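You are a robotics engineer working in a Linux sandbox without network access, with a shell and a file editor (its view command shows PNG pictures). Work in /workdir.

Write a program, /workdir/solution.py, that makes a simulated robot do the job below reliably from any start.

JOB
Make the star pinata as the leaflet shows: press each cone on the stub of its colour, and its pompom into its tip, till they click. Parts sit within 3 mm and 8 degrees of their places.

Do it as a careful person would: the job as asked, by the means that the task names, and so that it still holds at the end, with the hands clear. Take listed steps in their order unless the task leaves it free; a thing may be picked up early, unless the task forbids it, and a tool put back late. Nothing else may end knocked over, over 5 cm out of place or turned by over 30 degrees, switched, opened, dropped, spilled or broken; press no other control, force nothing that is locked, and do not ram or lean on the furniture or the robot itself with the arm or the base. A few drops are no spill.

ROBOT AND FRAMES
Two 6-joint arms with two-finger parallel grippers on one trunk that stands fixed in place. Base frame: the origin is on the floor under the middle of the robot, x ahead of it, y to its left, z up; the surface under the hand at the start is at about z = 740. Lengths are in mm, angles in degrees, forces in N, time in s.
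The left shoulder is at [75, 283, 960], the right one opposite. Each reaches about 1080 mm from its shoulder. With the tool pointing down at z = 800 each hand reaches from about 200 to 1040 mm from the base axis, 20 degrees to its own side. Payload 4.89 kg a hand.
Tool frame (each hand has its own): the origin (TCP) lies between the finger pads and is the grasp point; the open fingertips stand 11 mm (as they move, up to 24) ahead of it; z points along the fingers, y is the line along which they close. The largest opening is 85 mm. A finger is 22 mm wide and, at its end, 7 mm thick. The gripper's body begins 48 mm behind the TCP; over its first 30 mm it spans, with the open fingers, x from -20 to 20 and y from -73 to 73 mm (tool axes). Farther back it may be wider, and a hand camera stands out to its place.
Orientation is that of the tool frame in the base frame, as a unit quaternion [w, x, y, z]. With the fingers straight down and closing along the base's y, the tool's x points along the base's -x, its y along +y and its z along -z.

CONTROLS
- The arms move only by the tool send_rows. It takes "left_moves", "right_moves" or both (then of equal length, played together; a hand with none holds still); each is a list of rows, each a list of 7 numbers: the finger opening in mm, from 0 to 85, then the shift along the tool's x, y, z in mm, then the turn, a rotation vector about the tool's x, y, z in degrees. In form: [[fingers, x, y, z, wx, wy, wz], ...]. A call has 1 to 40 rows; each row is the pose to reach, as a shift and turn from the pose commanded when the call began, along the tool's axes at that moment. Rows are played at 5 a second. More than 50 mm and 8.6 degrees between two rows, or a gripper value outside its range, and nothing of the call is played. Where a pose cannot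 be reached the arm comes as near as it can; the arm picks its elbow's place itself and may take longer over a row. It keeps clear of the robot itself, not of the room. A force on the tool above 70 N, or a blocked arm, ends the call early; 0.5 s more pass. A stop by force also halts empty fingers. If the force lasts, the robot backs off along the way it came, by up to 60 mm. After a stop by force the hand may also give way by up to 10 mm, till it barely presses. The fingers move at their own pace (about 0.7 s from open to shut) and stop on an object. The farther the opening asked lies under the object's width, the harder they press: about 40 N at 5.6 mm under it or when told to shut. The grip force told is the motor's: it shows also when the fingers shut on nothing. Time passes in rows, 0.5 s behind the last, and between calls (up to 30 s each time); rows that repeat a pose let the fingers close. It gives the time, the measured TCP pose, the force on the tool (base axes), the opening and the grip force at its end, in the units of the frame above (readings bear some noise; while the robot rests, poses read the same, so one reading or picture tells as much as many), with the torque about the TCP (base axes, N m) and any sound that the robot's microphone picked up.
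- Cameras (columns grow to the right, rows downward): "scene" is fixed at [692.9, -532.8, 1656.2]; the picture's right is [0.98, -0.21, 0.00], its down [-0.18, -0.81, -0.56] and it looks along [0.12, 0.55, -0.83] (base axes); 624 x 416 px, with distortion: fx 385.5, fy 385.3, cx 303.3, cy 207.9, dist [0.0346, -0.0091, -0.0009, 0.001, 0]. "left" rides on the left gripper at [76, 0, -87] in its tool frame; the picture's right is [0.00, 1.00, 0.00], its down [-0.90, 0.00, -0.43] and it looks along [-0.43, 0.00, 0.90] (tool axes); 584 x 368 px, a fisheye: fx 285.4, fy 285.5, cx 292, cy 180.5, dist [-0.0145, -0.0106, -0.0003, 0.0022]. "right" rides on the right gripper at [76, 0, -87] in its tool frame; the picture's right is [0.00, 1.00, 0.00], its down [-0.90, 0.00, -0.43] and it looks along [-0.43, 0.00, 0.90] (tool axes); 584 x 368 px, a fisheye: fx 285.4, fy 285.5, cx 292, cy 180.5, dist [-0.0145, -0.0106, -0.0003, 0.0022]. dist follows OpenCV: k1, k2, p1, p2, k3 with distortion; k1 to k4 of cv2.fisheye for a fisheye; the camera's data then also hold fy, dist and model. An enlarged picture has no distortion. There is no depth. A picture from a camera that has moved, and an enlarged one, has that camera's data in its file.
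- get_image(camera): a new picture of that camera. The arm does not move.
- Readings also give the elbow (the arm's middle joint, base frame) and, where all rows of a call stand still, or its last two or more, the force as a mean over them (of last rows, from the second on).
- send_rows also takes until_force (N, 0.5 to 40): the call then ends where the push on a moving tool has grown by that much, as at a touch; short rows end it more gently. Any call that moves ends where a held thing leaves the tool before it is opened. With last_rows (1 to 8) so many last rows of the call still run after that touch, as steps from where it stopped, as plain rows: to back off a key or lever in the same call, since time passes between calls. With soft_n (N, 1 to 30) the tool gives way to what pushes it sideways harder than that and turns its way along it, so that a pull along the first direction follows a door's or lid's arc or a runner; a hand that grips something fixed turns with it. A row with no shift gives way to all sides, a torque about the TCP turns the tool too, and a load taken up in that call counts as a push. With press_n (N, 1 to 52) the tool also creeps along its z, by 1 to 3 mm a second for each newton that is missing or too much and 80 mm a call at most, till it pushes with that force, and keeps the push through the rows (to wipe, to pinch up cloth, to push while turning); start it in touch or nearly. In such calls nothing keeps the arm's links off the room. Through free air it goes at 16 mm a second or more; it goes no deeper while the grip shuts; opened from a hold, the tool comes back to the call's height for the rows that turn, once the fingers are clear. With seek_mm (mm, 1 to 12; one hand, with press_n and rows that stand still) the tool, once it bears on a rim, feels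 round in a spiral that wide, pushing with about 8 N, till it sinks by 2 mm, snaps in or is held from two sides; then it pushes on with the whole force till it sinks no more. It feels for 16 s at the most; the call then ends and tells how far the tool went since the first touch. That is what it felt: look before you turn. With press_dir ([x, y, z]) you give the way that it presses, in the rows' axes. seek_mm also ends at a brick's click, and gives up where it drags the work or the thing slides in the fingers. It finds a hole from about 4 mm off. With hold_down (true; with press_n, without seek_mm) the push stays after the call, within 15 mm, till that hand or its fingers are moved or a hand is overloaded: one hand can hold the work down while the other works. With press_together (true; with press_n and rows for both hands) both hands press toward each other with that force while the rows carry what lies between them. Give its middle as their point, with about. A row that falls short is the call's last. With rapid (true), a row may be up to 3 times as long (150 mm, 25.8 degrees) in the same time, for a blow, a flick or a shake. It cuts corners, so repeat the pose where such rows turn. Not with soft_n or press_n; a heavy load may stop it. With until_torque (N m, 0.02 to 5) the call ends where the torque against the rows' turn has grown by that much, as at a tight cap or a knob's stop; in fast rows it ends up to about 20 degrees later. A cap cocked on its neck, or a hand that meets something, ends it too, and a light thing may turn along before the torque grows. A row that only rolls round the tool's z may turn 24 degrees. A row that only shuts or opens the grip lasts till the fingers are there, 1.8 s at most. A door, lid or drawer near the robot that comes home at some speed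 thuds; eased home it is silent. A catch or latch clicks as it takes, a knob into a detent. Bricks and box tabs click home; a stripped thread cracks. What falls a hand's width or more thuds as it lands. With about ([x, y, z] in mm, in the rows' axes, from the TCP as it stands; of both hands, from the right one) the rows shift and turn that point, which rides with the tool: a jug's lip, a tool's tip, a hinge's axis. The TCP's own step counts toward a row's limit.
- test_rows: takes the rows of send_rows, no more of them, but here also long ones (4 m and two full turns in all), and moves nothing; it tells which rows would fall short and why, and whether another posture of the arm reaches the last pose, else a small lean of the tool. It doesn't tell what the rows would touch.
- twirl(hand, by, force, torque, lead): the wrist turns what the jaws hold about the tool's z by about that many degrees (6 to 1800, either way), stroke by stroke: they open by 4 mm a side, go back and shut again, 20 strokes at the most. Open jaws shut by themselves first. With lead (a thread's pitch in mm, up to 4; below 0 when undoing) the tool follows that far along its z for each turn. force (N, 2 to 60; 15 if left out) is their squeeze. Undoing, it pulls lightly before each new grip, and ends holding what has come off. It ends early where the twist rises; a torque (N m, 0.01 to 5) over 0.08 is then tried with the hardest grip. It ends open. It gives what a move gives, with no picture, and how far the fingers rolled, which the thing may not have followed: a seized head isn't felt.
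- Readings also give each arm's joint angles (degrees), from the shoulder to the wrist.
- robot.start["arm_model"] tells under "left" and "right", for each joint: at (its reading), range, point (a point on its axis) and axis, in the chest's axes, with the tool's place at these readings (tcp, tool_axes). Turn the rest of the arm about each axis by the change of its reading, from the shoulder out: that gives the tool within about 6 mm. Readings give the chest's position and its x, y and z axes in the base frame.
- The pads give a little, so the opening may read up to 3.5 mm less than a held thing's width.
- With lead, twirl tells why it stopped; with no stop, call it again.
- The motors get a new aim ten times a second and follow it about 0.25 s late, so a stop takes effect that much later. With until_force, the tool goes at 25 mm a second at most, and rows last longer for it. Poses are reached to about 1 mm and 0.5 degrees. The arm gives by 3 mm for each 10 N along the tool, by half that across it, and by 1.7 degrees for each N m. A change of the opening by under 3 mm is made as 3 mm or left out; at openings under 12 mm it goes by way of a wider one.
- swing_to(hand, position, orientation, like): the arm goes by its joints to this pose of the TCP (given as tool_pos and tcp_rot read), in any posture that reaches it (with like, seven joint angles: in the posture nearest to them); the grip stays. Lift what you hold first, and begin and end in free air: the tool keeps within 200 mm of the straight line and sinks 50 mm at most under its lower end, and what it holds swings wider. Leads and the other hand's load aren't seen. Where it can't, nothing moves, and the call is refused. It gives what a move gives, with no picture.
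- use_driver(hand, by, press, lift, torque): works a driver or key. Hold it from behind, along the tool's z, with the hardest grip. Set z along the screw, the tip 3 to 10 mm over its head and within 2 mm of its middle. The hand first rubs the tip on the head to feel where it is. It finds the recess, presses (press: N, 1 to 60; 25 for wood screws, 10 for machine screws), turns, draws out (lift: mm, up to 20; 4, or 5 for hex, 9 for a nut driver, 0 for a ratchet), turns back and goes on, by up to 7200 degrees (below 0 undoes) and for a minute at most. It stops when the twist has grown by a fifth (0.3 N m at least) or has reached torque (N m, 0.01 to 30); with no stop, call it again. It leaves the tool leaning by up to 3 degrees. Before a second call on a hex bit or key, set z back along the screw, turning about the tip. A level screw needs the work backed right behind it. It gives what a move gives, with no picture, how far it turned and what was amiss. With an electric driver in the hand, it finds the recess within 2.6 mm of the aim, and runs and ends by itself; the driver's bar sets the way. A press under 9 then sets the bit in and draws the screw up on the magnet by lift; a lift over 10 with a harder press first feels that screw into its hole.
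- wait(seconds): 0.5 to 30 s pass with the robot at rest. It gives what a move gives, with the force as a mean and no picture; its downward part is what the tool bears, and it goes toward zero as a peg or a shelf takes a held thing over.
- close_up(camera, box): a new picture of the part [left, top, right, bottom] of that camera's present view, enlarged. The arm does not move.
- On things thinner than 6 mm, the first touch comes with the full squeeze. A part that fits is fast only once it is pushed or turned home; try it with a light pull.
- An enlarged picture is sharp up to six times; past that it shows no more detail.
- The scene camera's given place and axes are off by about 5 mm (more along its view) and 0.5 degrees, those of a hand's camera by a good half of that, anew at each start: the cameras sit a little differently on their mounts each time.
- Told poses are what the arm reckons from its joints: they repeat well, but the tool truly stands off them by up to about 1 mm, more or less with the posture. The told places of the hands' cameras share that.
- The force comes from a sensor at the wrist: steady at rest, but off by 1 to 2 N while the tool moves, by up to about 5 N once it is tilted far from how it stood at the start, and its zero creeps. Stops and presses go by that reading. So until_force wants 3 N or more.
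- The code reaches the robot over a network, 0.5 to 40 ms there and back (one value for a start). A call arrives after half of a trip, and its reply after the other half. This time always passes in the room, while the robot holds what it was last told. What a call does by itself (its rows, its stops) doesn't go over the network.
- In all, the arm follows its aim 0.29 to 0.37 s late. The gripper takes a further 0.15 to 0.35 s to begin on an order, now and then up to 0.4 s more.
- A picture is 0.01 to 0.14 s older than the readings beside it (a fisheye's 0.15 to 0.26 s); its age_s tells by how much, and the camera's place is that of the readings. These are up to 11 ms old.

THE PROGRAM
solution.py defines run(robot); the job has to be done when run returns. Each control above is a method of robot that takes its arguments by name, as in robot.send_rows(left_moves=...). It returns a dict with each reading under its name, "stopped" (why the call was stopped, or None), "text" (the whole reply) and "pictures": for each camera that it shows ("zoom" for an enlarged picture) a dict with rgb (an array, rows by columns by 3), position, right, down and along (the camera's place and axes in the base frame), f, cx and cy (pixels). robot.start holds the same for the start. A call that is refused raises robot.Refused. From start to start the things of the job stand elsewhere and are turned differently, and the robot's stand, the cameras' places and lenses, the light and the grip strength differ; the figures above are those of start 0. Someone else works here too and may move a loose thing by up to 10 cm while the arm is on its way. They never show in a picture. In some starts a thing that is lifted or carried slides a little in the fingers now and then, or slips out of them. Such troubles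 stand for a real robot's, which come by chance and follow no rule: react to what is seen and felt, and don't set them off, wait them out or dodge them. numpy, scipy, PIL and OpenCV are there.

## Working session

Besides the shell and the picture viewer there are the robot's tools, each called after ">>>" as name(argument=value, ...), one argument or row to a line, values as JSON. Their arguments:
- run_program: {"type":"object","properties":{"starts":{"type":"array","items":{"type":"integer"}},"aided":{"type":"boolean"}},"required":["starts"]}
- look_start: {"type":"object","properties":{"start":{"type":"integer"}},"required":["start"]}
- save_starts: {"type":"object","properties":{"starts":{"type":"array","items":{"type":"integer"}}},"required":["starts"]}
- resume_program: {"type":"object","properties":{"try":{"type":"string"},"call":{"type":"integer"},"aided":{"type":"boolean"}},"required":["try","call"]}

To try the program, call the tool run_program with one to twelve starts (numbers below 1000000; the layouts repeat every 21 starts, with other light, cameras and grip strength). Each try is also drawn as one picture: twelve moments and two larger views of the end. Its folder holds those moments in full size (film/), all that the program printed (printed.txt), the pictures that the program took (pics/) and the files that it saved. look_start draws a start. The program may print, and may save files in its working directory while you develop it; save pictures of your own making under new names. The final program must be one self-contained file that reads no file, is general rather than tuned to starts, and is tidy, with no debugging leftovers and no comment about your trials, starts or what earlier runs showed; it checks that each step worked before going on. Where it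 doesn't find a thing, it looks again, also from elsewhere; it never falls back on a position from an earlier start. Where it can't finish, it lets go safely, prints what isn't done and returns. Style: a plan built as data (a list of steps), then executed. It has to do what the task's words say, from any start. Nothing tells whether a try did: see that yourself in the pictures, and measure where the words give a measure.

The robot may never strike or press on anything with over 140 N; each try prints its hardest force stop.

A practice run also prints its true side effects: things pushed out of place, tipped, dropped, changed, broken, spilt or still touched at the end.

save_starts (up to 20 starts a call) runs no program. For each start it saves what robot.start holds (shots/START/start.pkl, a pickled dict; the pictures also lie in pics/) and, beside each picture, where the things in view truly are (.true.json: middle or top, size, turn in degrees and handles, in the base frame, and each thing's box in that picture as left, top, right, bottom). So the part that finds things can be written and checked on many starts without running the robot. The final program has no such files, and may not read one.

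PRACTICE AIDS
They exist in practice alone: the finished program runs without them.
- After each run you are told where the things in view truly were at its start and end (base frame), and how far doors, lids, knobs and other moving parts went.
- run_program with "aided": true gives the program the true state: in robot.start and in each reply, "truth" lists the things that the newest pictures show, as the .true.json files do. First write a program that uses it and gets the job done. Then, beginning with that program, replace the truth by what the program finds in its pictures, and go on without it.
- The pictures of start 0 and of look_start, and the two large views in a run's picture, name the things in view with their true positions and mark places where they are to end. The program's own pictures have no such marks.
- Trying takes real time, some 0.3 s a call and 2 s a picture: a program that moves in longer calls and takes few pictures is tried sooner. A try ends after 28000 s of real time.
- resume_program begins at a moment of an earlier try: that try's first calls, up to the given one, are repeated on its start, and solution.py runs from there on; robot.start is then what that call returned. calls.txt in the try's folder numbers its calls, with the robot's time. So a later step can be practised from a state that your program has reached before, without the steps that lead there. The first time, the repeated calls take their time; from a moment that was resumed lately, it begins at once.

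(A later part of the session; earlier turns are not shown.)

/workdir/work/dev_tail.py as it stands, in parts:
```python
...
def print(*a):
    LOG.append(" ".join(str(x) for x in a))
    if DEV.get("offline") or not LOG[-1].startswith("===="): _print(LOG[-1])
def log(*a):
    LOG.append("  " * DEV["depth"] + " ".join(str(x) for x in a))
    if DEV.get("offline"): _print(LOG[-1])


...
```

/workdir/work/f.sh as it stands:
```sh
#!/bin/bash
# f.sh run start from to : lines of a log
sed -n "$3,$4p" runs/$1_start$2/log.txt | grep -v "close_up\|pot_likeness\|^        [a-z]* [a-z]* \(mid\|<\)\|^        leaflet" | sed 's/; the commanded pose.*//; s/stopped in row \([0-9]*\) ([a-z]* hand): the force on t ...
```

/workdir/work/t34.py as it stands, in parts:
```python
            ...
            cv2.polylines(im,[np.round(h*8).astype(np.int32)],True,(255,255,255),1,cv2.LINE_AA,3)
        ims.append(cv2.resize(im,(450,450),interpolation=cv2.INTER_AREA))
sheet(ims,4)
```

```bash
cd /workdir && cat > work/unseen.py <<'E'
import re,sys,glob
out=[]
for f in sorted(glob.glob(f'/workdir/runs/{sys.argv[1]}_start*/log.txt')):
    s=re.search(r'start(\d+)',f)[1]; last=None
    for l in open(f):
        m=re.search(r'#(\d+) close_up',l)
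        if m: last=int(m[1])
        if 'measure unseen' in l: out.append(f'{sys.argv[1]}:{s}:{last-1}')
print(*out)
E
python work/unseen.py 032; sed -i 's/(450,450)/(300,300)/; s/sheet(ims,4)/sheet(ims,6)/; s/        ims.append(cv2.resize(im,(300,300),interpolation=cv2.INTER_AREA))/        ims.append(cv2.putText(cv2.resize(im,(300,300),interpolation=cv2.INTER_AREA),a,(3,14),0,0.5,(0,255,255),1))/' work/t34.py; python work/t34.py $(python work/unseen.py 032) | cut -c1-200
```

```text
032:0:299 032:13:171 032:14:264 032:14:306 032:14:529 032:15:304 032:15:308 032:15:337 032:15:419 032:15:461 032:15:503 032:15:546 032:16:326 032:16:330 032:16:359 032:18:475 032:18:485 032:18:489 032:6:402
032:0:299
 met [0.6562089869383163, 0.7067672021824796] scores [0.83591123066577, np.float64(1.0)] pot [738.28  90.66 830.55] moved [ 0.43 -0.08 -0.04] eye [-0.64 -1.04 -0.75]
032:13:171
 met [0.6205215419501133, 0.7249336656750021] scores [0.8693601583113456, 0.8919133792685697] pot [752.3   57.48 830.17] moved [ 1.45 -0.03  2.5 ] eye [-1.12 -0.37 -0.62]
 met [0.6205215419501133, 0.7249336656750021] scores [0.8693601583113456, 0.8919133792685697] pot [752.3   57.48 830.17] moved [ 1.45 -0.03  2.5 ] eye [-1.12 -0.37 -0.62]
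032:14:264
 met [0.9026759983532318, 0.9454620292241201] scores [0.44091152815013407, 0.848951048951049] pot [756.13  -5.42 828.82] moved [ 0.81  0.7  -0.01] eye [ 0.33 -0.38 -0.85]
 met [0.9026759983532318, 0.9454620292241201] scores [0.44091152815013407, 0.848951048951049] pot [756.13  -5.42 828.82] moved [ 0.81  0.7  -0.01] eye [ 0.33 -0.38 -0.85]
032:14:306
 met [0.7244346116027532, 0.7049364248317128] scores [0.873759386651263, np.float64(1.0)] pot [750.54  51.05 829.46] moved [ 0.75  0.08 -0.49] eye [ 0.2  -0.11  0.07]
032:14:529
 met [0.2925674686447709, 0.39796998567781305] scores [0.9627386878668549, np.float64(1.0)] pot [745.34  54.11 829.32] moved [-0.21 -0.21  0.64] eye [0.18 0.2  0.46]
032:15:304
 met [0.7268636923368381, 0.6790317745803357] scores [0.8750619732275657, np.float64(1.0)] pot [750.33 -19.22 829.24] moved [ 0.89 -0.88 -1.43] eye [-0.07  0.2  -0.85]
032:15:308
 met [0.7070455612963833, 0.7234365609084871] scores [0.8780447842708903, np.float64(1.0)] pot [750.37 -19.19 829.58] moved [ 0.27 -1.54 -1.87] eye [-0.29 -0.02 -0.65]
032:15:337
 met [0.6722659970560222, 0.7091619985713749] scores [0.846525893594432, np.float64(1.0)] pot [750.14 -19.81 829.27] moved [ 0.77 -0.34 -1.69] eye [-0.41 -0.28 -0.74]
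032:15:419
 met [0.7069835028634927, 0.7030688622754491] scores [0.8845001362026695, np.float64(1.0)] pot [751.46 -18.24 829.23] moved [-0.33 -0.33 -1.08] eye [-0.58 -0.28 -1.24]
032:15:461
 met [0.7260706615572493, 0.6192334597400685] scores [0.8497668408337548, np.float64(1.0)] pot [752.   -17.77 829.28] moved [ 1.27 -0.34 -0.02] eye [-0.6  -0.17 -1.05]
032:15:503
 met [0.7189787307327995, 0.6914917208752218] scores [0.8972458798805442, np.float64(1.0)] pot [752.91 -18.48 829.3 ] moved [ 0.27  0.52 -0.58] eye [-0.77 -0.81 -0.59]
032:15:546
 met [0.7380157454350604, 0.7288742908330845] scores [0.7838713343941804, np.float64(1.0)] pot [754.3  -18.03 829.44] moved [-0.27  0.08 -2.05] eye [-0.55 -0.11 -0.79]
032:16:326
 met [0.6911280641288774, 0.7023574200161066] scores [0.8798586572438163, np.float64(1.0)] pot [750.04   9.11 829.26] moved [0.98 0.13 0.24] eye [ 0.15  0.47 -0.82]
032:16:330
 met [0.6761236725577021, 0.7280929507983902] scores [0.8837955535182214, np.float64(1.0)] pot [750.18   9.33 829.33] moved [ 0.47 -0.23 -0.7 ] eye [ 0.49  0.68 -1.19]
032:16:359
 met [0.6972362757683305, 0.7101678692386982] scores [0.8538372151770828, np.float64(1.0)] pot [749.98   8.67 829.13] moved [ 0.09 -0.38 -2.07] eye [-0.3  -0.12 -0.83]
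032:18:475
 met [0.32376703243699506, 0.6011058759394105] scores [0.5987247831086024, np.float64(1.0)] pot [738.94  96.28 830.34] moved [ 1.13  1.35 -1.61] eye [-0.08  0.6  -0.2 ]
032:18:485
 met [0.47620155940882114, 0.7855976243504084] scores [0.34335272969867686, np.float64(1.0)] pot [739.34  96.67 829.76] moved [-2.48  1.38 -0.29] eye [-0.4   1.74 -0.25]
032:18:489
 met [0.4897998093422307, 0.7933012512030799] scores [0.3723091218832275, np.float64(1.0)] pot [739.99  97.68 829.73] moved [-0.19  1.99  0.05] eye [ 0.43  2.06 -0.96]
032:6:402
 met [0.7148937878970405, 0.71671875] scores [0.8331706258813321, np.float64(1.0)] pot [750.   -33.63 829.23] moved [ 0.77  0.45 -1.21] eye [-0.11  0.13 -0.46]
```

View /workdir/work/t.png

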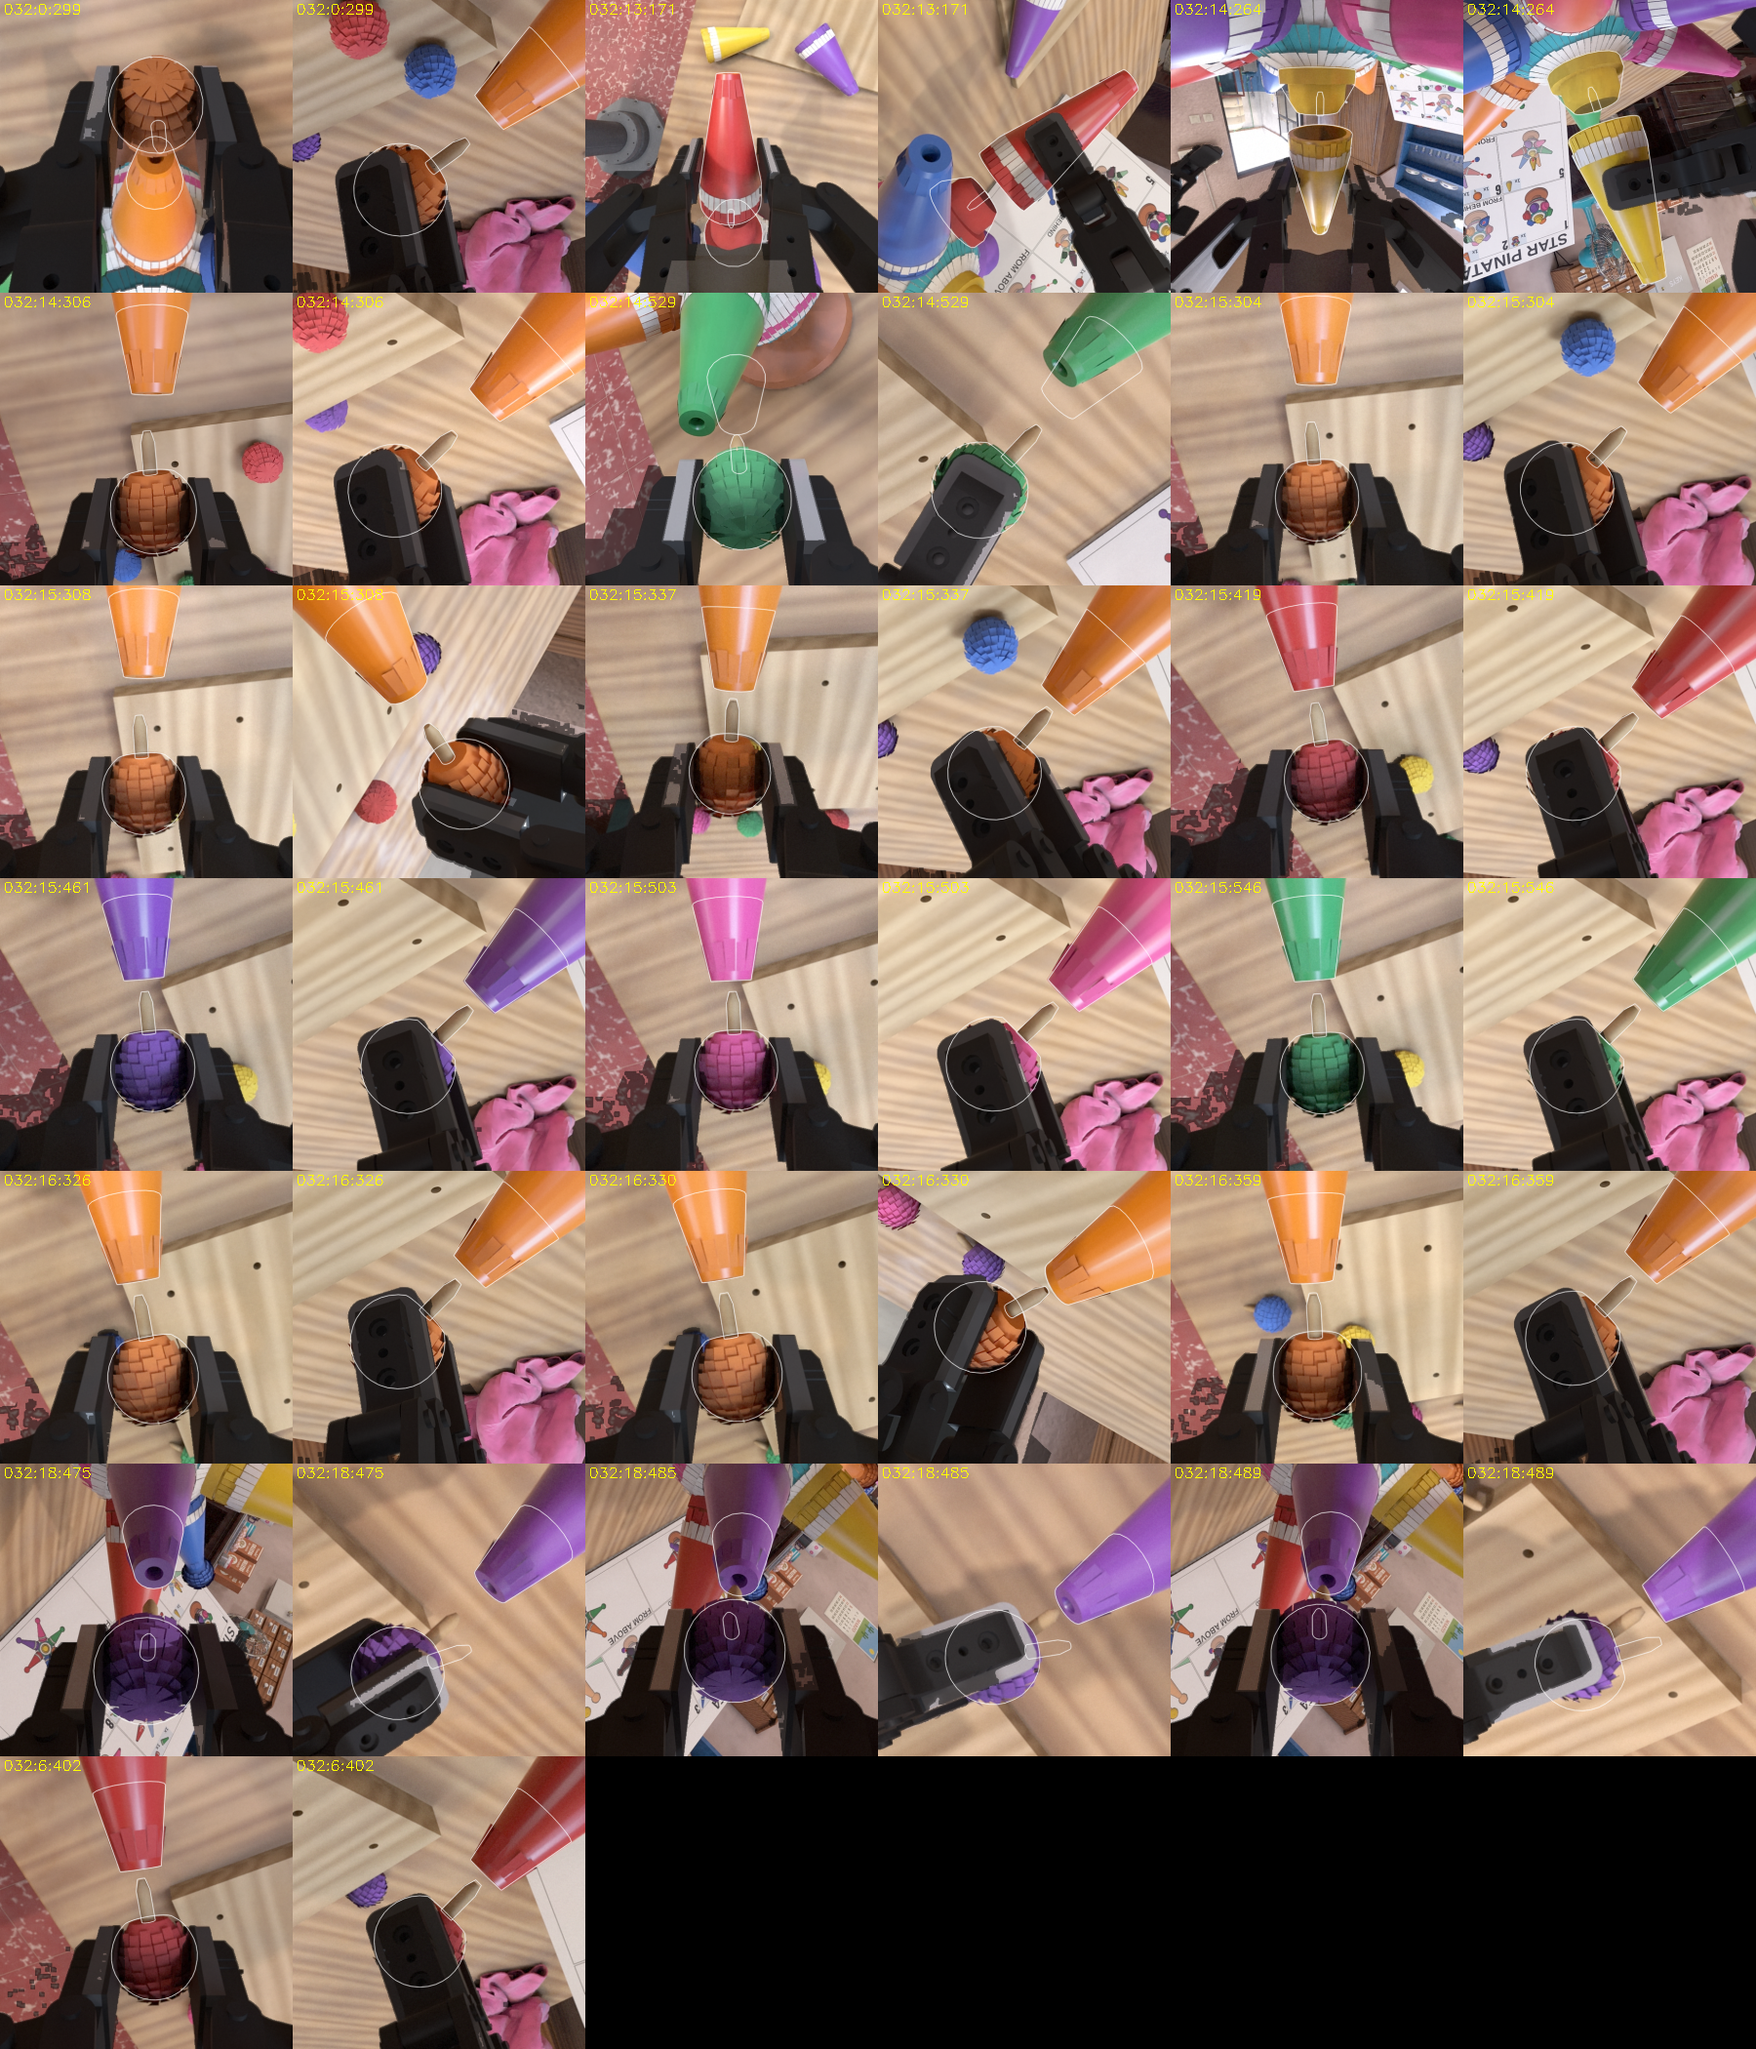

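```bash
cd /workdir && W=230 work/f.sh 032 7 850 878; echo ......; W=230 work/f.sh 032 7 1022 1072
```

```text
  = fit_joint (1.52, 0.72, 3.31) pot moved [-0.   0.1 -0. ]
    like (0.79) taker (0.69)
==== step 15 ('fit', 'pompom', 'pink') after call 467 wall 13:38:14
present (pompom, pink) left
  hold right 229.90
    #468 t980 R 24 rows  -> [ 660.    85.2 1035.9] F[ 0.3 -0.6  0.2] gap 58.5/0 of 57.7
    #469 t981 R 5 rows  -> [ 703.9  131.6 1007.1] F[-0.4 -0.3  0.4] gap 58.5/0 of 57.7
    = locate_pot [704.6 131.5 829.3] yaw -40.3 [truth #470 [705. 132. 812.] tilt 0 yaw -40.0] (0.1s)
    #471 t985 R 16 rows {'until_force': 7} -> [704.7 131.5 937.8] F[-0.1 -0.1  0.9] gap 58.0/0 of 57.7
    #472 t988 R 2 rows  -> [704.7 131.5 937.9] F[-0.1  0.   0.8] gap 38.5/15 of 34.7
  #473 t992 R 18 rows  -> [704.2 131.7 938.3] F[0.2 0.  3.2] gap 38.5/14 of 34.7
  = locate_pot [703.5 131.  829.3] yaw -139.0 [truth #474 [705. 131. 812.] tilt 0 yaw -139.0] (0.2s)
  #475 t993 R 2 rows  -> [704.  131.6 937.5] F[0.  0.3 0.4] gap 58.0/0 of 57.7
  #476 t995 R 5 rows  -> [ 704.   131.7 1007.9] F[-0.5 -0.2  0. ] gap 58.0/0 of 57.7
  #477 t1000 R 18 rows  -> [ 497.9 -399.9 1097.8] F[-0.1  0.1  0.1] gap 58.0/0 of 57.7
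fetch (pompom, pink) left
  #478 t1004 L 16 rows  -> [842.5 518.  845.1] F[ 0.3 -0.1  0.2] gap 80.9/0 of 80.0
  = locate 0/1 views pink pompom mid [847.8 518.9 743. ] az 0 tilt 91 [truth #479 [ 810. -282.  750.] tilt 66 yaw 109.0] like (0.00) (0.0s)
  = locate 0/1 views pink pompom mid [847.8 518.9 743. ] az 0 tilt 91 [truth #480 [ 810. -282.  750.] tilt 66 yaw 109.0] like (0.00) (0.0s)
fit pompom pink: the pink pompom is not where it was
recover
  #481 t1007 L 13 rows  -> [ 498.4  398.9 1097.8] F[-0.1 -0.2 -0.5] gap 80.9/0 of 80.0
  survey
......
  #565 t1175 R 6 rows  -> [652.6 -69.4 918.9] F[ 2.  -1.3 -1.7] gap 38.0/0 of 37.5
check (pompom, green) right
  = fit_joint (2.13, -1.73, 0.31) pot moved [-1.8 -3.3  1.2]
    like (0.84) taker (0.62)
==== step 17 ('fit', 'pompom', 'yellow') after call 566 wall 13:44:42
present (pompom, yellow) right
  #567 t1179 L 15 rows  -> [ 499.4  400.5 1099.5] F[ 0.2 -0.8 -0.1] gap 0.0/32 of 0.0
fetch (pompom, yellow) right
  #568 t1183 R 14 rows  -> [ 668.2 -209.7  846.1] F[ 0.3 -0.6  0.2] gap 80.3/0 of 80.0
  = locate 1/1 views yellow pompom mid [ 675.2 -166.1  749.3] az -67 tilt 65 [truth #569 [ 676. -166.  750.] tilt 66 yaw 115.0] like (0.95) (0.3s)
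  = choose_grasp Grasp(cost 4.0 <[ 677.6 -171.6  770.7] z az -67.2 tilt 179.0 x az 157.9> open 37 direct False) load <[ 0.  -0.  18.5] z az -135.0 tilt 114.0 x az 46.1> (7.5s)
  #570 t1193 R 8 rows  -> [ 676.8 -170.7  815.7] F[ 0.2 -0.6  0.7] gap 36.9/0 of 37.0
  = locate 2/2 views yellow pompom mid [ 675.  -166.1  749.3] az -66 tilt 65 [truth #571 [ 676. -166.  750.] tilt 66 yaw 115.0] like (0.95, 0.86) (0.6s)
  = choose_grasp Grasp(cost 4.0 <[ 677.5 -171.5  770.8] z az -65.6 tilt 179.0 x az 159.4> open 37 direct False) load <[ 0.   0.  18.5] z az -135.0 tilt 114.0 x az 46.1> (3.3s)
  #572 t1198 R 1 rows  -> [ 677.7 -170.6  815.8] F[-0.3 -0.5  0.2] gap 36.9/0 of 37.0
  take (pompom, yellow) right Grasp(cost 4.0 <[ 677.5 -171.5  770.8] z az -65.6 tilt 179.0 x az 159.4> open 37 direct False)
    #573 t1201 R 11 rows {'until_force': 5} -> [ 677.1 -171.8  770.6] F[-0.3  0.3  0.6] gap 36.9/0 of 37.0
    #574 t1203 R 2 rows  -> [ 677.  -171.8  770.6] F[-0.5  0.2  0.8] gap 25.5/39 of 17.0
    #575 t1205 R 6 rows  -> [ 677.1 -171.8  810.6] F[ 0.3 -0.3 -0.4] gap 25.5/39 of 17.0
  put_down right right
    #576 t1208 R 10 rows  -> [ 739.4 -321.1  797.5] F[-0.1 -0.6  0.7] gap 25.5/39 of 17.0
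    #577 t1211 R 10 rows {'until_force': 4} -> [ 739.7 -320.2  769.8] F[0.3 0.1 1.3] gap 25.5/39 of 17.0 TOUCH 10
    #578 t1213 R 2 rows  -> [ 739.7 -320.3  769.9] F[ 0.2 -0.3  0.7] gap 37.2/0 of 37.5
    #579 t1214 R 6 rows  -> [ 739.2 -320.1  815. ] F[-0.5 -0.1  0.1] gap 37.2/0 of 37.5
  #580 t1217 R 7 rows  -> [ 728.1 -321.6  852.1] F[ 0.3 -0.6 -0.4] gap 80.3/0 of 80.0
  = locate 1/1 views yellow pompom mid [ 735.  -316.1  748.9] az -53 tilt 62 [truth #581 [ 737. -316.  749.] tilt 66 yaw 111.0] like (0.89) (0.2s)
  = choose_grasp Grasp(cost 1.4 <[ 738.1 -320.1  770.6] z az -52.7 tilt 176.3 x az 127.3> open 37 direct True) load <[ 0.   0.  18.5] z az -180.0 tilt 114.0 x az 0.0> (1.8s)
  #582 t1222 R 13 rows  -> [ 735.9 -318.1  814.8] F[ 0.2 -0.3  0.8] gap 37.7/0 of 37.0
  = locate 2/2 views yellow pompom mid [ 735.1 -315.5  748.9] az -49 tilt 64 [truth #583 [ 737. -316.  749.] tilt 66 yaw 111.0] like (0.91, 0.89) (0.6s)
  = choose_grasp Grasp(cost 1.4 <[ 738.8 -319.9  770.5] z az -49.1 tilt 178.3 x az 130.9> open 37 direct True) load <[ 0.   0.  18.5] z az -180.0 tilt 114.0 x az 0.0> (1.1s)
  #584 t1225 R 1 rows  -> [ 738.3 -318.8  815.9] F[-0.4 -0.3  0.9] gap 37.7/0 of 37.0
  take (pompom, yellow) right Grasp(cost 1.4 <[ 738.8 -319.9  770.5] z az -49.1 tilt 178.3 x az 130.9> open 37 direct True)
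    #585 t1228 R 11 rows {'until_force': 5} -> [ 738.5 -319.9  770.8] F[-0.2 -0.2  0.5] gap 37.7/0 of 37.0
    #586 t1230 R 2 rows  -> [ 738.4 -319.9  770.8] F[-0.1 -0.4  0.5] gap 24.7/37 of 17.0
    #587 t1232 R 6 rows  -> [ 739.2 -319.8  810.4] F[ 0.2 -0.2  0.8] gap 24.7/36 of 17.0
set_on (pompom, yellow) right
  #588 t1238 R 29 rows  -> [ 695.2  114.7 1027.2] F[ 1.6 -1.6 -1.3] gap 24.4/25 of 17.0
  watch right <[696.5 114.1 998.9] z az 69.7 tilt 114.1 x az -110.3>
    #589 t1242 L 13 rows  -> [ 628.5  226.8 1082. ] F[-1.7  0.1 -0.8] gap 80.3/0 of 80.0
    like (0.82, 0.85) taker (0.93, 0.82)
  = measure seat [ 1.7  0.5 28.9] lean 27.3 peg [-10.6   2.7   4.7] moved [ 0.2 -0.6  1. ] 27.7 | yellow pompom mid [ 704.3  130.7 1014.5] az -171 tilt 28 [truth #591 [ 704.  129. 1015.] tilt 24 yaw -123.0] | pot [704.2 131.  829.
fit pompom yellow: the yellow pompom lies badly in the fingers
recover
  #592 t1246 L 11 rows  -> [ 500.4  400.5 1100.5] F[ 0.3 -0.5 -0.6] gap 80.3/0 of 80.0
```

```bash
cd /workdir && W=230 work/f.sh 032 18 640 790
```

```text
    #335 t703 R 2 rows  -> [718.3 -59.4 919.5] F[-3.5 -8.6  3.9] gap 25.9/33 of 17.0
    #336 t704 L 2 rows  -> [763.5 246.2 903.4] F[ 4.6 14.   8.5] gap 0.0/23 of 0.0 heard: snap
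    #336 t704 R 2 rows  -> [718.6 -58.4 919.2] F[ -4.5 -12.9   5.4] gap 25.9/32 of 17.0 heard: snap
    #337 t706 L 3 rows  -> [763.6 246.3 903.4] F[3.8 4.8 4.5] gap 0.0/23 of 0.0
    #337 t706 R 3 rows  -> [718.5 -58.6 919. ] F[-1.6 -1.  -0.4] gap 25.9/33 of 17.0
    #338 t707 L 5 rows  -> [767.6 280.9 919.9] F[3.6 1.4 1.8] gap 0.0/21 of 0.0
  #339 t709 R 2 rows  -> [718.6 -58.6 919. ] F[-0.8  0.4 -0.4] gap 37.6/0 of 37.9
  #340 t711 R 6 rows  -> [717.9 -51.7 963.2] F[-0.8  0.  -0.1] gap 37.6/0 of 37.9
check (pompom, orange) right
  = fit_joint (0.59, 1.05, 2.27) pot moved [-0.1  0.  -0. ]
    like (0.81) taker (0.63)
==== step 12 ('fit', 'pompom', 'blue') after call 341 wall 13:27:18
present (pompom, blue) left
  hold right 230.92
    #342 t717 R 23 rows  -> [ 696.4   40.7 1034.1] F[-1.2 -0.2 -0.9] gap 57.6/0 of 57.7
    #343 t719 R 6 rows  -> [ 739.8   90.4 1007.7] F[-0.8 -0.3  0.4] gap 57.6/0 of 57.7
    = locate_pot [740.8  89.6 829.3] yaw 141.8 [truth #344 [741.  90. 812.] tilt 0 yaw 142.0] (0.1s)
    #345 t723 R 16 rows {'until_force': 7} -> [741.1  89.9 937.5] F[-0.7  0.4  0.1] gap 57.6/0 of 57.7
    #346 t724 R 2 rows  -> [741.1  89.8 937.8] F[-2.4  2.1  0.5] gap 39.6/22 of 34.7
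  #347 t729 R 18 rows  -> [740.7  90.1 938. ] F[-1.3  0.3  2.1] gap 39.6/21 of 34.7
  = locate_pot [740.2  90.5 829.3] yaw 40.8 [truth #348 [741.  90. 812.] tilt 0 yaw 41.0] (0.1s)
  #349 t730 R 2 rows  -> [740.6  90.  937.6] F[-0.7 -0.1 -0.1] gap 58.3/0 of 57.7
  #350 t732 R 5 rows  -> [ 740.1   89.3 1006.9] F[-0.4  0.3 -1. ] gap 58.3/0 of 57.7
  #351 t736 R 17 rows  -> [ 498.3 -399.1 1099.2] F[ 0.3  0.3 -0.8] gap 58.3/0 of 57.7
fetch (pompom, blue) left
  #352 t740 L 16 rows  -> [854.7 499.9 877.7] F[ 0.   0.3 -0.5] gap 80.5/0 of 80.0
  = locate 0/1 views blue pompom mid [872.7 497.3 779.6] az 135 tilt 115 [truth #353 [ 917. -229.  749.] tilt 66 yaw -113.0] like (0.00) (0.0s)
  = locate 0/1 views blue pompom mid [872.7 497.3 779.6] az 135 tilt 115 [truth #354 [ 917. -229.  749.] tilt 66 yaw -113.0] like (0.00) (0.0s)
fit pompom blue: the blue pompom is not where it was
recover
  #355 t744 L 13 rows  -> [ 499.6  399.2 1099.8] F[-0.1  0.5 -0.1] gap 80.5/0 of 80.0
  survey
    #356 t747 L 13 rows  -> [ 730.8  129.9 1148.4] F[-0.7  0.5 -0.9] gap 85.1/0 of 85.0
    #358 t750 L 11 rows  -> [ 729.8  400.2 1149.1] F[-0.5  0.5 -0.9] gap 85.1/0 of 85.0
    #360 t754 R 13 rows  -> [ 728.8 -129.2 1148.8] F[-0.8  0.2 -0.7] gap 85.1/0 of 85.0
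    #362 t756 R 11 rows  -> [ 729.6 -400.2 1151.1] F[-0.4  0.6 -0.4] gap 85.1/0 of 85.0
    = notice [740.2  89.6 829.3] yaw 40.9 [truth #363 [741.  90. 812.] tilt 0 yaw 41.0]
present (pompom, blue) right
  hold left 100.44
    #364 t764 L 15 rows  -> [ 743.    89.8 1008.6] F[-0.6  0.8 -0.2] gap 58.3/0 of 57.7
    = locate_pot [741.3  89.8 829.3] yaw 40.9 [truth #365 [741.  90. 812.] tilt 0 yaw 41.0] (0.2s)
    #366 t768 L 16 rows {'until_force': 7} -> [741.1  89.6 937.1] F[-0.6  0.6 -0.2] gap 58.3/0 of 57.7
    #367 t769 L 2 rows  -> [741.1  89.6 937.2] F[-0.6  0.7  0. ] gap 39.6/21 of 34.7
  #368 t772 L 12 rows  -> [740.9  89.5 937.5] F[-1.1  0.6 -0.5] gap 39.6/21 of 34.7
  #369 t776 L 14 rows  -> [740.1  89.2 937.6] F[-0.1  0.7 -0.1] gap 39.6/21 of 34.7
  = locate_pot [740.1  88.9 829.3] yaw -160.7 [truth #370 [740.  89. 812.] tilt 0 yaw -161.0] (0.1s)
  #371 t778 L 2 rows  -> [740.1  89.3 937.6] F[-0.4  1.  -0.5] gap 58.3/0 of 57.7
  #372 t779 L 5 rows  -> [ 740.1   89.4 1006.9] F[-0.1  0.9 -0.7] gap 58.3/0 of 57.7
  #373 t783 L 16 rows  -> [ 499.1  399.  1100. ] F[-0.1  0.2  0. ] gap 58.3/0 of 57.7
fetch (pompom, blue) right
  #374 t787 R 14 rows  -> [ 910.3 -231.9  850.7] F[-0.6  0.1  0.1] gap 80.5/0 of 80.0
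  = locate 1/1 views blue pompom mid [ 914.9 -228.7  748.5] az -1 tilt 59 [truth #375 [ 917. -229.  749.] tilt 66 yaw -113.0] like (0.82) (0.4s)
  = choose_grasp Grasp(cost 0.8 <[ 918.5 -228.7  770.5] z az -0.7 tilt 172.6 x az 179.3> open 37 direct True) load <[ 0.   0.  18.5] z az -180.0 tilt 114.0 x az 0.0> (0.4s)
  #376 t790 R 4 rows  -> [ 912.7 -228.4  815.1] F[-1.   0.5 -0.1] gap 37.3/0 of 37.0
  = locate 2/2 views blue pompom mid [ 928.6 -235.1  743.5] az 106 tilt 82 [truth #377 [ 917. -229.  749.] tilt 66 yaw -113.0] like (0.90, 0.90) (0.7s)
  = choose_grasp None (5.4s)
  free (pompom, blue) right
    = choose_grasp None (6.1s)
    = choose_grasp None (5.8s)
    = choose_grasp None (1.2s)
    = choose_grasp None (0.9s)
fit pompom blue: the blue pompom is out of the fingers' reach
recover
  #378 t814 R 15 rows  -> [ 499.2 -398.9 1100. ] F[-0.1 -0.1 -0.4] gap 37.3/0 of 37.0
  survey
    #379 t817 L 13 rows  -> [ 730.2  130.6 1151.5] F[ 0.2  0.9 -0.3] gap 85.1/0 of 85.0
    #381 t820 L 11 rows  -> [ 731.2  400.6 1150.4] F[-0.1  0.1  0.3] gap 85.1/0 of 85.0
    #383 t824 R 13 rows  -> [ 730.7 -130.3 1148.7] F[-0.6  0.2 -0.9] gap 84.8/0 of 85.0
    #385 t827 R 11 rows  -> [ 728.6 -400.5 1151.2] F[-0.6  0.3  0.2] gap 84.8/0 of 85.0
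    = notice [739.6  88.9 829.3] yaw -160.7 [truth #386 [740.  89. 812.] tilt 0 yaw -161.0]
present (pompom, blue) right
  station pompom
fetch (pompom, blue) right
  #387 t834 R 14 rows  -> [ 909.9 -233.4  850.2] F[-1.5  0.1 -0.4] gap 79.9/0 of 80.0
  = locate 1/1 views blue pompom mid [ 914.1 -228.9  749.6] az 1 tilt 69 [truth #388 [ 917. -229.  749.] tilt 66 yaw -113.0] like (0.82) (0.3s)
  = choose_grasp Grasp(cost 0.7 <[ 921.5 -228.8  770.6] z az -179.1 tilt 177.1 x az -179.1> open 37 direct True) load <[-0.   0.  18.5] z az -180.0 tilt 114.0 x az 0.0> (0.4s)
  #389 t837 R 7 rows  -> [ 923.7 -229.   815.9] F[-0.8  0.  -0.6] gap 37.3/0 of 37.0
  = locate 2/2 views blue pompom mid [ 914.2 -228.7  749.3] az 1 tilt 67 [truth #390 [ 917. -229.  749.] tilt 66 yaw -113.0] like (0.82, 0.84) (0.8s)
  = choose_grasp Grasp(cost 0.7 <[ 921.1 -228.6  770.5] z az -179.3 tilt 178.6 x az -179.3> open 37 direct True) load <[ 0.   0.  18.5] z az -180.0 tilt 114.0 x az 0.0> (0.2s)
  #391 t839 R 1 rows  -> [ 921.5 -228.9  815.6] F[-0.8  0.2 -0.5] gap 37.3/0 of 37.0
  take (pompom, blue) right Grasp(cost 0.7 <[ 921.1 -228.6  770.5] z az -179.3 tilt 178.6 x az -179.3> open 37 direct True)
    #392 t842 R 11 rows {'until_force': 5} -> [ 921.7 -228.8  770.5] F[-0.7  0.7 -0.4] gap 37.3/0 of 37.0
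    #393 t844 R 2 rows  -> [ 922.  -228.7  769.7] F[-0.5 -0.3 -0.3] gap 25.6/31 of 17.0
    #394 t846 R 6 rows  -> [ 921.9 -228.4  810.2] F[-0.7  0.5 -0.9] gap 25.6/31 of 17.0
set_on (pompom, blue) right
  #395 t850 R 18 rows  -> [707.1 -81.  928.2] F[-0.3  0.4 -0.5] gap 26.5/32 of 17.0
  watch right <[712.2 -55.4 916.8] z az -100.7 tilt 178.6 x az 79.3>
    #396 t854 L 15 rows  -> [603.6  -2.3 996.4] F[2.1 1.5 0.7] gap 80.5/0 of 80.0
    like (0.76, None) taker (0.94, 0.79)
  = measure seat [-1.5 -0.4 30.8] lean 2.1 peg [-2.3  0.2  3.6] moved [-0.3 -0.7 -0.3] 1.4 | blue pompom mid [708.  -75.6 906.3] az -100 tilt 64 [truth #398 [708. -77. 908.] tilt 63 yaw 143.0] | pot [740.7  90.8 830.2] yaw -161.2 
  #399 t856 R 3 rows  -> [708.6 -71.2 925.1] F[-0.6  0.1 -0.3] gap 26.5/33 of 17.0
    like (0.76, None) taker (0.83, 0.76)
  = measure seat [ 0.  -0.7 19.6] lean 1.4 peg [-0.1 -0.1 -7.6] moved [ 0.6 -0.2 -0.2] 1.3 | blue pompom mid [710.4 -65.2 903.1] az -100 tilt 65 [truth #401 [710. -67. 905.] tilt 64 yaw 143.0] | pot [740.8  90.7 830.3] yaw -161.2 
  #402 t859 R 2 rows  -> [707.1 -71.6 925.1] F[-0.5 -0.1 -0.6] gap 26.5/33 of 17.0
  #403 t862 R 10 rows {'until_force': 5} -> [711.4 -54.4 917.9] F[-1.6 -4.2  1. ] gap 26.5/33 of 17.0
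    like (0.71, None) taker (0.68, 0.70)
  = way_left 2.0 pot [740.4  91.5 830.5] yaw -161.2 [truth #405 [741.  90. 812.] tilt 0 yaw -161.0] (1.5s)
  press (pompom, blue) right 1.97
    #406 t869 L 23 rows  -> [773.7 252.1 909.5] F[3.8 1.7 2. ] gap 0.0/24 of 0.0
    #407 t871 L 6 rows {'until_force': 3} -> [770.6 245.1 906.6] F[3.8 1.7 2.4] gap 0.0/24 of 0.0
    #408 t872 L 2 rows  -> [770.4 244.3 906.4] F[4.2 7.8 3.9] gap 0.0/23 of 0.0
    #408 t872 R 2 rows  -> [711.5 -53.4 917.5] F[-3.7 -9.6  4.3] gap 26.5/33 of 17.0
    #409 t874 L 2 rows  -> [770.6 244.3 906.3] F[ 4.4 14.4  7.3] gap 0.0/23 of 0.0 heard: snap
    #409 t874 R 2 rows  -> [711.7 -52.4 917.1] F[ -6.  -15.3   6. ] gap 26.5/33 of 17.0 heard: snap
```

```bash
cd /workdir; grep -n "pink\|blue" runs/032_start7/log.txt | sed -n 1,8p | cut -c1-200;  grep -n "blue" runs/032_start18/log.txt | sed -n 1,6p | cut -c1-200; W=230 work/f.sh 032 18 1165 1200
```

```text
14:        blue cone mid [811.  520.8 766.3] az 59 tilt 102 [truth #9 [813. 524. 765.] tilt 101 yaw 149.0]
17:        pink cone mid [889.5 515.2 765.9] az 1 tilt 102 [truth #9 [891. 518. 765.] tilt 101 yaw 91.0]
21:        blue pompom mid [860.  -97.2 770.7] az 97 tilt 0 [truth #9 [865. -95. 768.] tilt 0 yaw -90.0]
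24:        pink pompom mid [852.  521.6 767.4] az 21 tilt 0 [truth #9 [ 810. -282.  750.] tilt 66 yaw 109.0]
59:        blue cone mid [812.6 524.9 763.5] az 59 tilt 102 [truth #26 [813. 524. 765.] tilt 101 yaw 149.0]
62:        pink cone mid [890.6 519.1 763.6] az 2 tilt 102 [truth #26 [891. 518. 765.] tilt 101 yaw 91.0]
66:        blue pompom mid [864.2 -95.7 767.6] az -90 tilt 0 [truth #26 [865. -95. 768.] tilt 0 yaw -90.0]
69:        pink pompom mid [853.2 525.4 765. ] az 122 tilt 0 [truth #26 [ 810. -282.  750.] tilt 66 yaw 109.0]
14:        blue cone mid [896.  524.1 754.4] az 36 tilt 108 [truth #9 [888. 525. 761.] tilt 108 yaw 126.0]
21:        blue pompom mid [860.2 506.8 764.5] az 73 tilt 0 [truth #9 [ 917. -229.  749.] tilt 66 yaw -113.0]
40:        blue cone mid [895.9 524.1 754.3] az 36 tilt 108 [truth #18 [888. 525. 761.] tilt 108 yaw 126.0]
47:        blue pompom mid [859.7 506.9 763.1] az 126 tilt 0 [truth #18 [ 917. -229.  749.] tilt 66 yaw -113.0]
86:        blue cone mid [887.8 525.6 759.2] az 36 tilt 108 [truth #36 [888. 525. 761.] tilt 108 yaw 126.0]
93:        blue pompom mid [851.6 508.1 768.1] az 154 tilt 0 [truth #36 [ 917. -229.  749.] tilt 66 yaw -113.0]
    #622 t1283 L 3 rows  -> [776.  273.9 915.2] F[4.4 5.1 4.2] gap 0.0/26 of 0.0
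    #622 t1283 R 3 rows  -> [712.1 -43.9 915.8] F[ 0.6  0.1 -1.5] gap 25.9/33 of 17.0
    #623 t1284 L 2 rows  -> [783.3 307.6 931.5] F[3.4 1.9 2. ] gap 0.0/26 of 0.0
  #624 t1286 R 2 rows  -> [712.1 -44.1 915.7] F[-0.9 -0.1 -0.8] gap 38.3/0 of 37.9
  #625 t1287 R 6 rows  -> [722.3 -33.3 957.7] F[-0.9  0.3 -1.1] gap 38.3/0 of 37.9
check (pompom, green) right
  = fit_joint (1.86, 0.86, 1.48) pot moved [-0.   0.1 -0. ]
    like (0.77) taker (0.61)
==== step 17 ('fit', 'pompom', 'yellow') after call 626 wall 13:47:46
present (pompom, yellow) right
  #627 t1292 L 14 rows  -> [ 499.5  400.4 1100.9] F[-0.4  1.4 -0.9] gap 0.0/26 of 0.0
fetch (pompom, yellow) right
  #628 t1296 R 16 rows  -> [ 622.5 -216.1  810.4] F[-0.7 -0.5 -0.8] gap 80.8/0 of 80.0
  = locate 1/1 views yellow pompom mid [ 688.2 -153.3  752.4] az -146 tilt 92 [truth #629 [ 687. -156.  755.] tilt 111 yaw -168.0] like (0.93) (0.2s)
  = choose_grasp Grasp(cost 4.3 <[ 675.4 -161.9  769.8] z az 33.5 tilt 167.7 x az 33.5> open 33 direct True) load <[ 4.5  0.  19. ] z az -180.0 tilt 100.0 x az 0.0> (5.6s)
  #630 t1305 R 12 rows  -> [ 667.4 -166.7  813.2] F[-0.7 -0.2 -0.3] gap 33.1/0 of 33.0
  = locate 2/2 views yellow pompom mid [ 687.  -154.7  749.1] az -145 tilt 60 [truth #631 [ 687. -156.  755.] tilt 111 yaw -168.0] like (0.90, 0.89) (0.5s)
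  = choose_grasp Grasp(cost 2.8 <[ 676.1 -161.1  771.1] z az 34.9 tilt 173.4 x az 22.9> open 37 direct True) load <[ 4.5  0.  19. ] z az 168.0 tilt 127.0 x az -12.2> (0.8s)
  #632 t1307 R 2 rows  -> [ 671.9 -164.6  816.1] F[-0.6  0.  -0.8] gap 37.3/0 of 37.0
  take (pompom, yellow) right Grasp(cost 2.8 <[ 676.1 -161.1  771.1] z az 34.9 tilt 173.4 x az 22.9> open 37 direct True)
    #633 t1310 R 11 rows {'until_force': 5} -> [ 676.6 -161.   771.3] F[-0.1 -0.1  0.2] gap 37.3/0 of 37.0
    #634 t1312 R 2 rows  -> [ 676.6 -161.1  771.3] F[-0.2 -0.3  0.2] gap 25.2/31 of 17.0
    #635 t1314 R 6 rows  -> [ 676.2 -161.4  810.8] F[-0.5 -0.1 -0.9] gap 25.2/30 of 17.0
set_on (pompom, yellow) right
  #636 t1321 R 30 rows  -> [ 718.9   49.2 1023.2] F[-0.9 -0.3 -0.6] gap 25.2/30 of 17.0
  #637 t1323 R 7 rows  -> [ 726.8   88.8 1035.2] F[-1.5 -0.9 -1.2] gap 25.6/32 of 17.0
  watch right <[ 726.4   89.1 1006.1] z az 28.0 tilt 127.0 x az -170.8>
    #638 t1327 L 16 rows  -> [ 651.4  205.5 1054.8] F[3.1 1.8 1.6] gap 80.5/0 of 80.0
    like (0.74, 0.53) taker (0.85, 0.79)
  = measure seat [ 1.5  3.  29.2] lean 54.2 peg [23.5  3.1 13.2] moved [ 1.2 -1.9  1.1] 54.1 | yellow pompom mid [ 733.6   91.7 1017.5] az 18 tilt 54 [truth #640 [ 733.   92. 1018.] tilt 54 yaw -152.0] | pot [738.5  96.6 830.3] ya
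fit pompom yellow: the yellow pompom lies badly in the fingers
```

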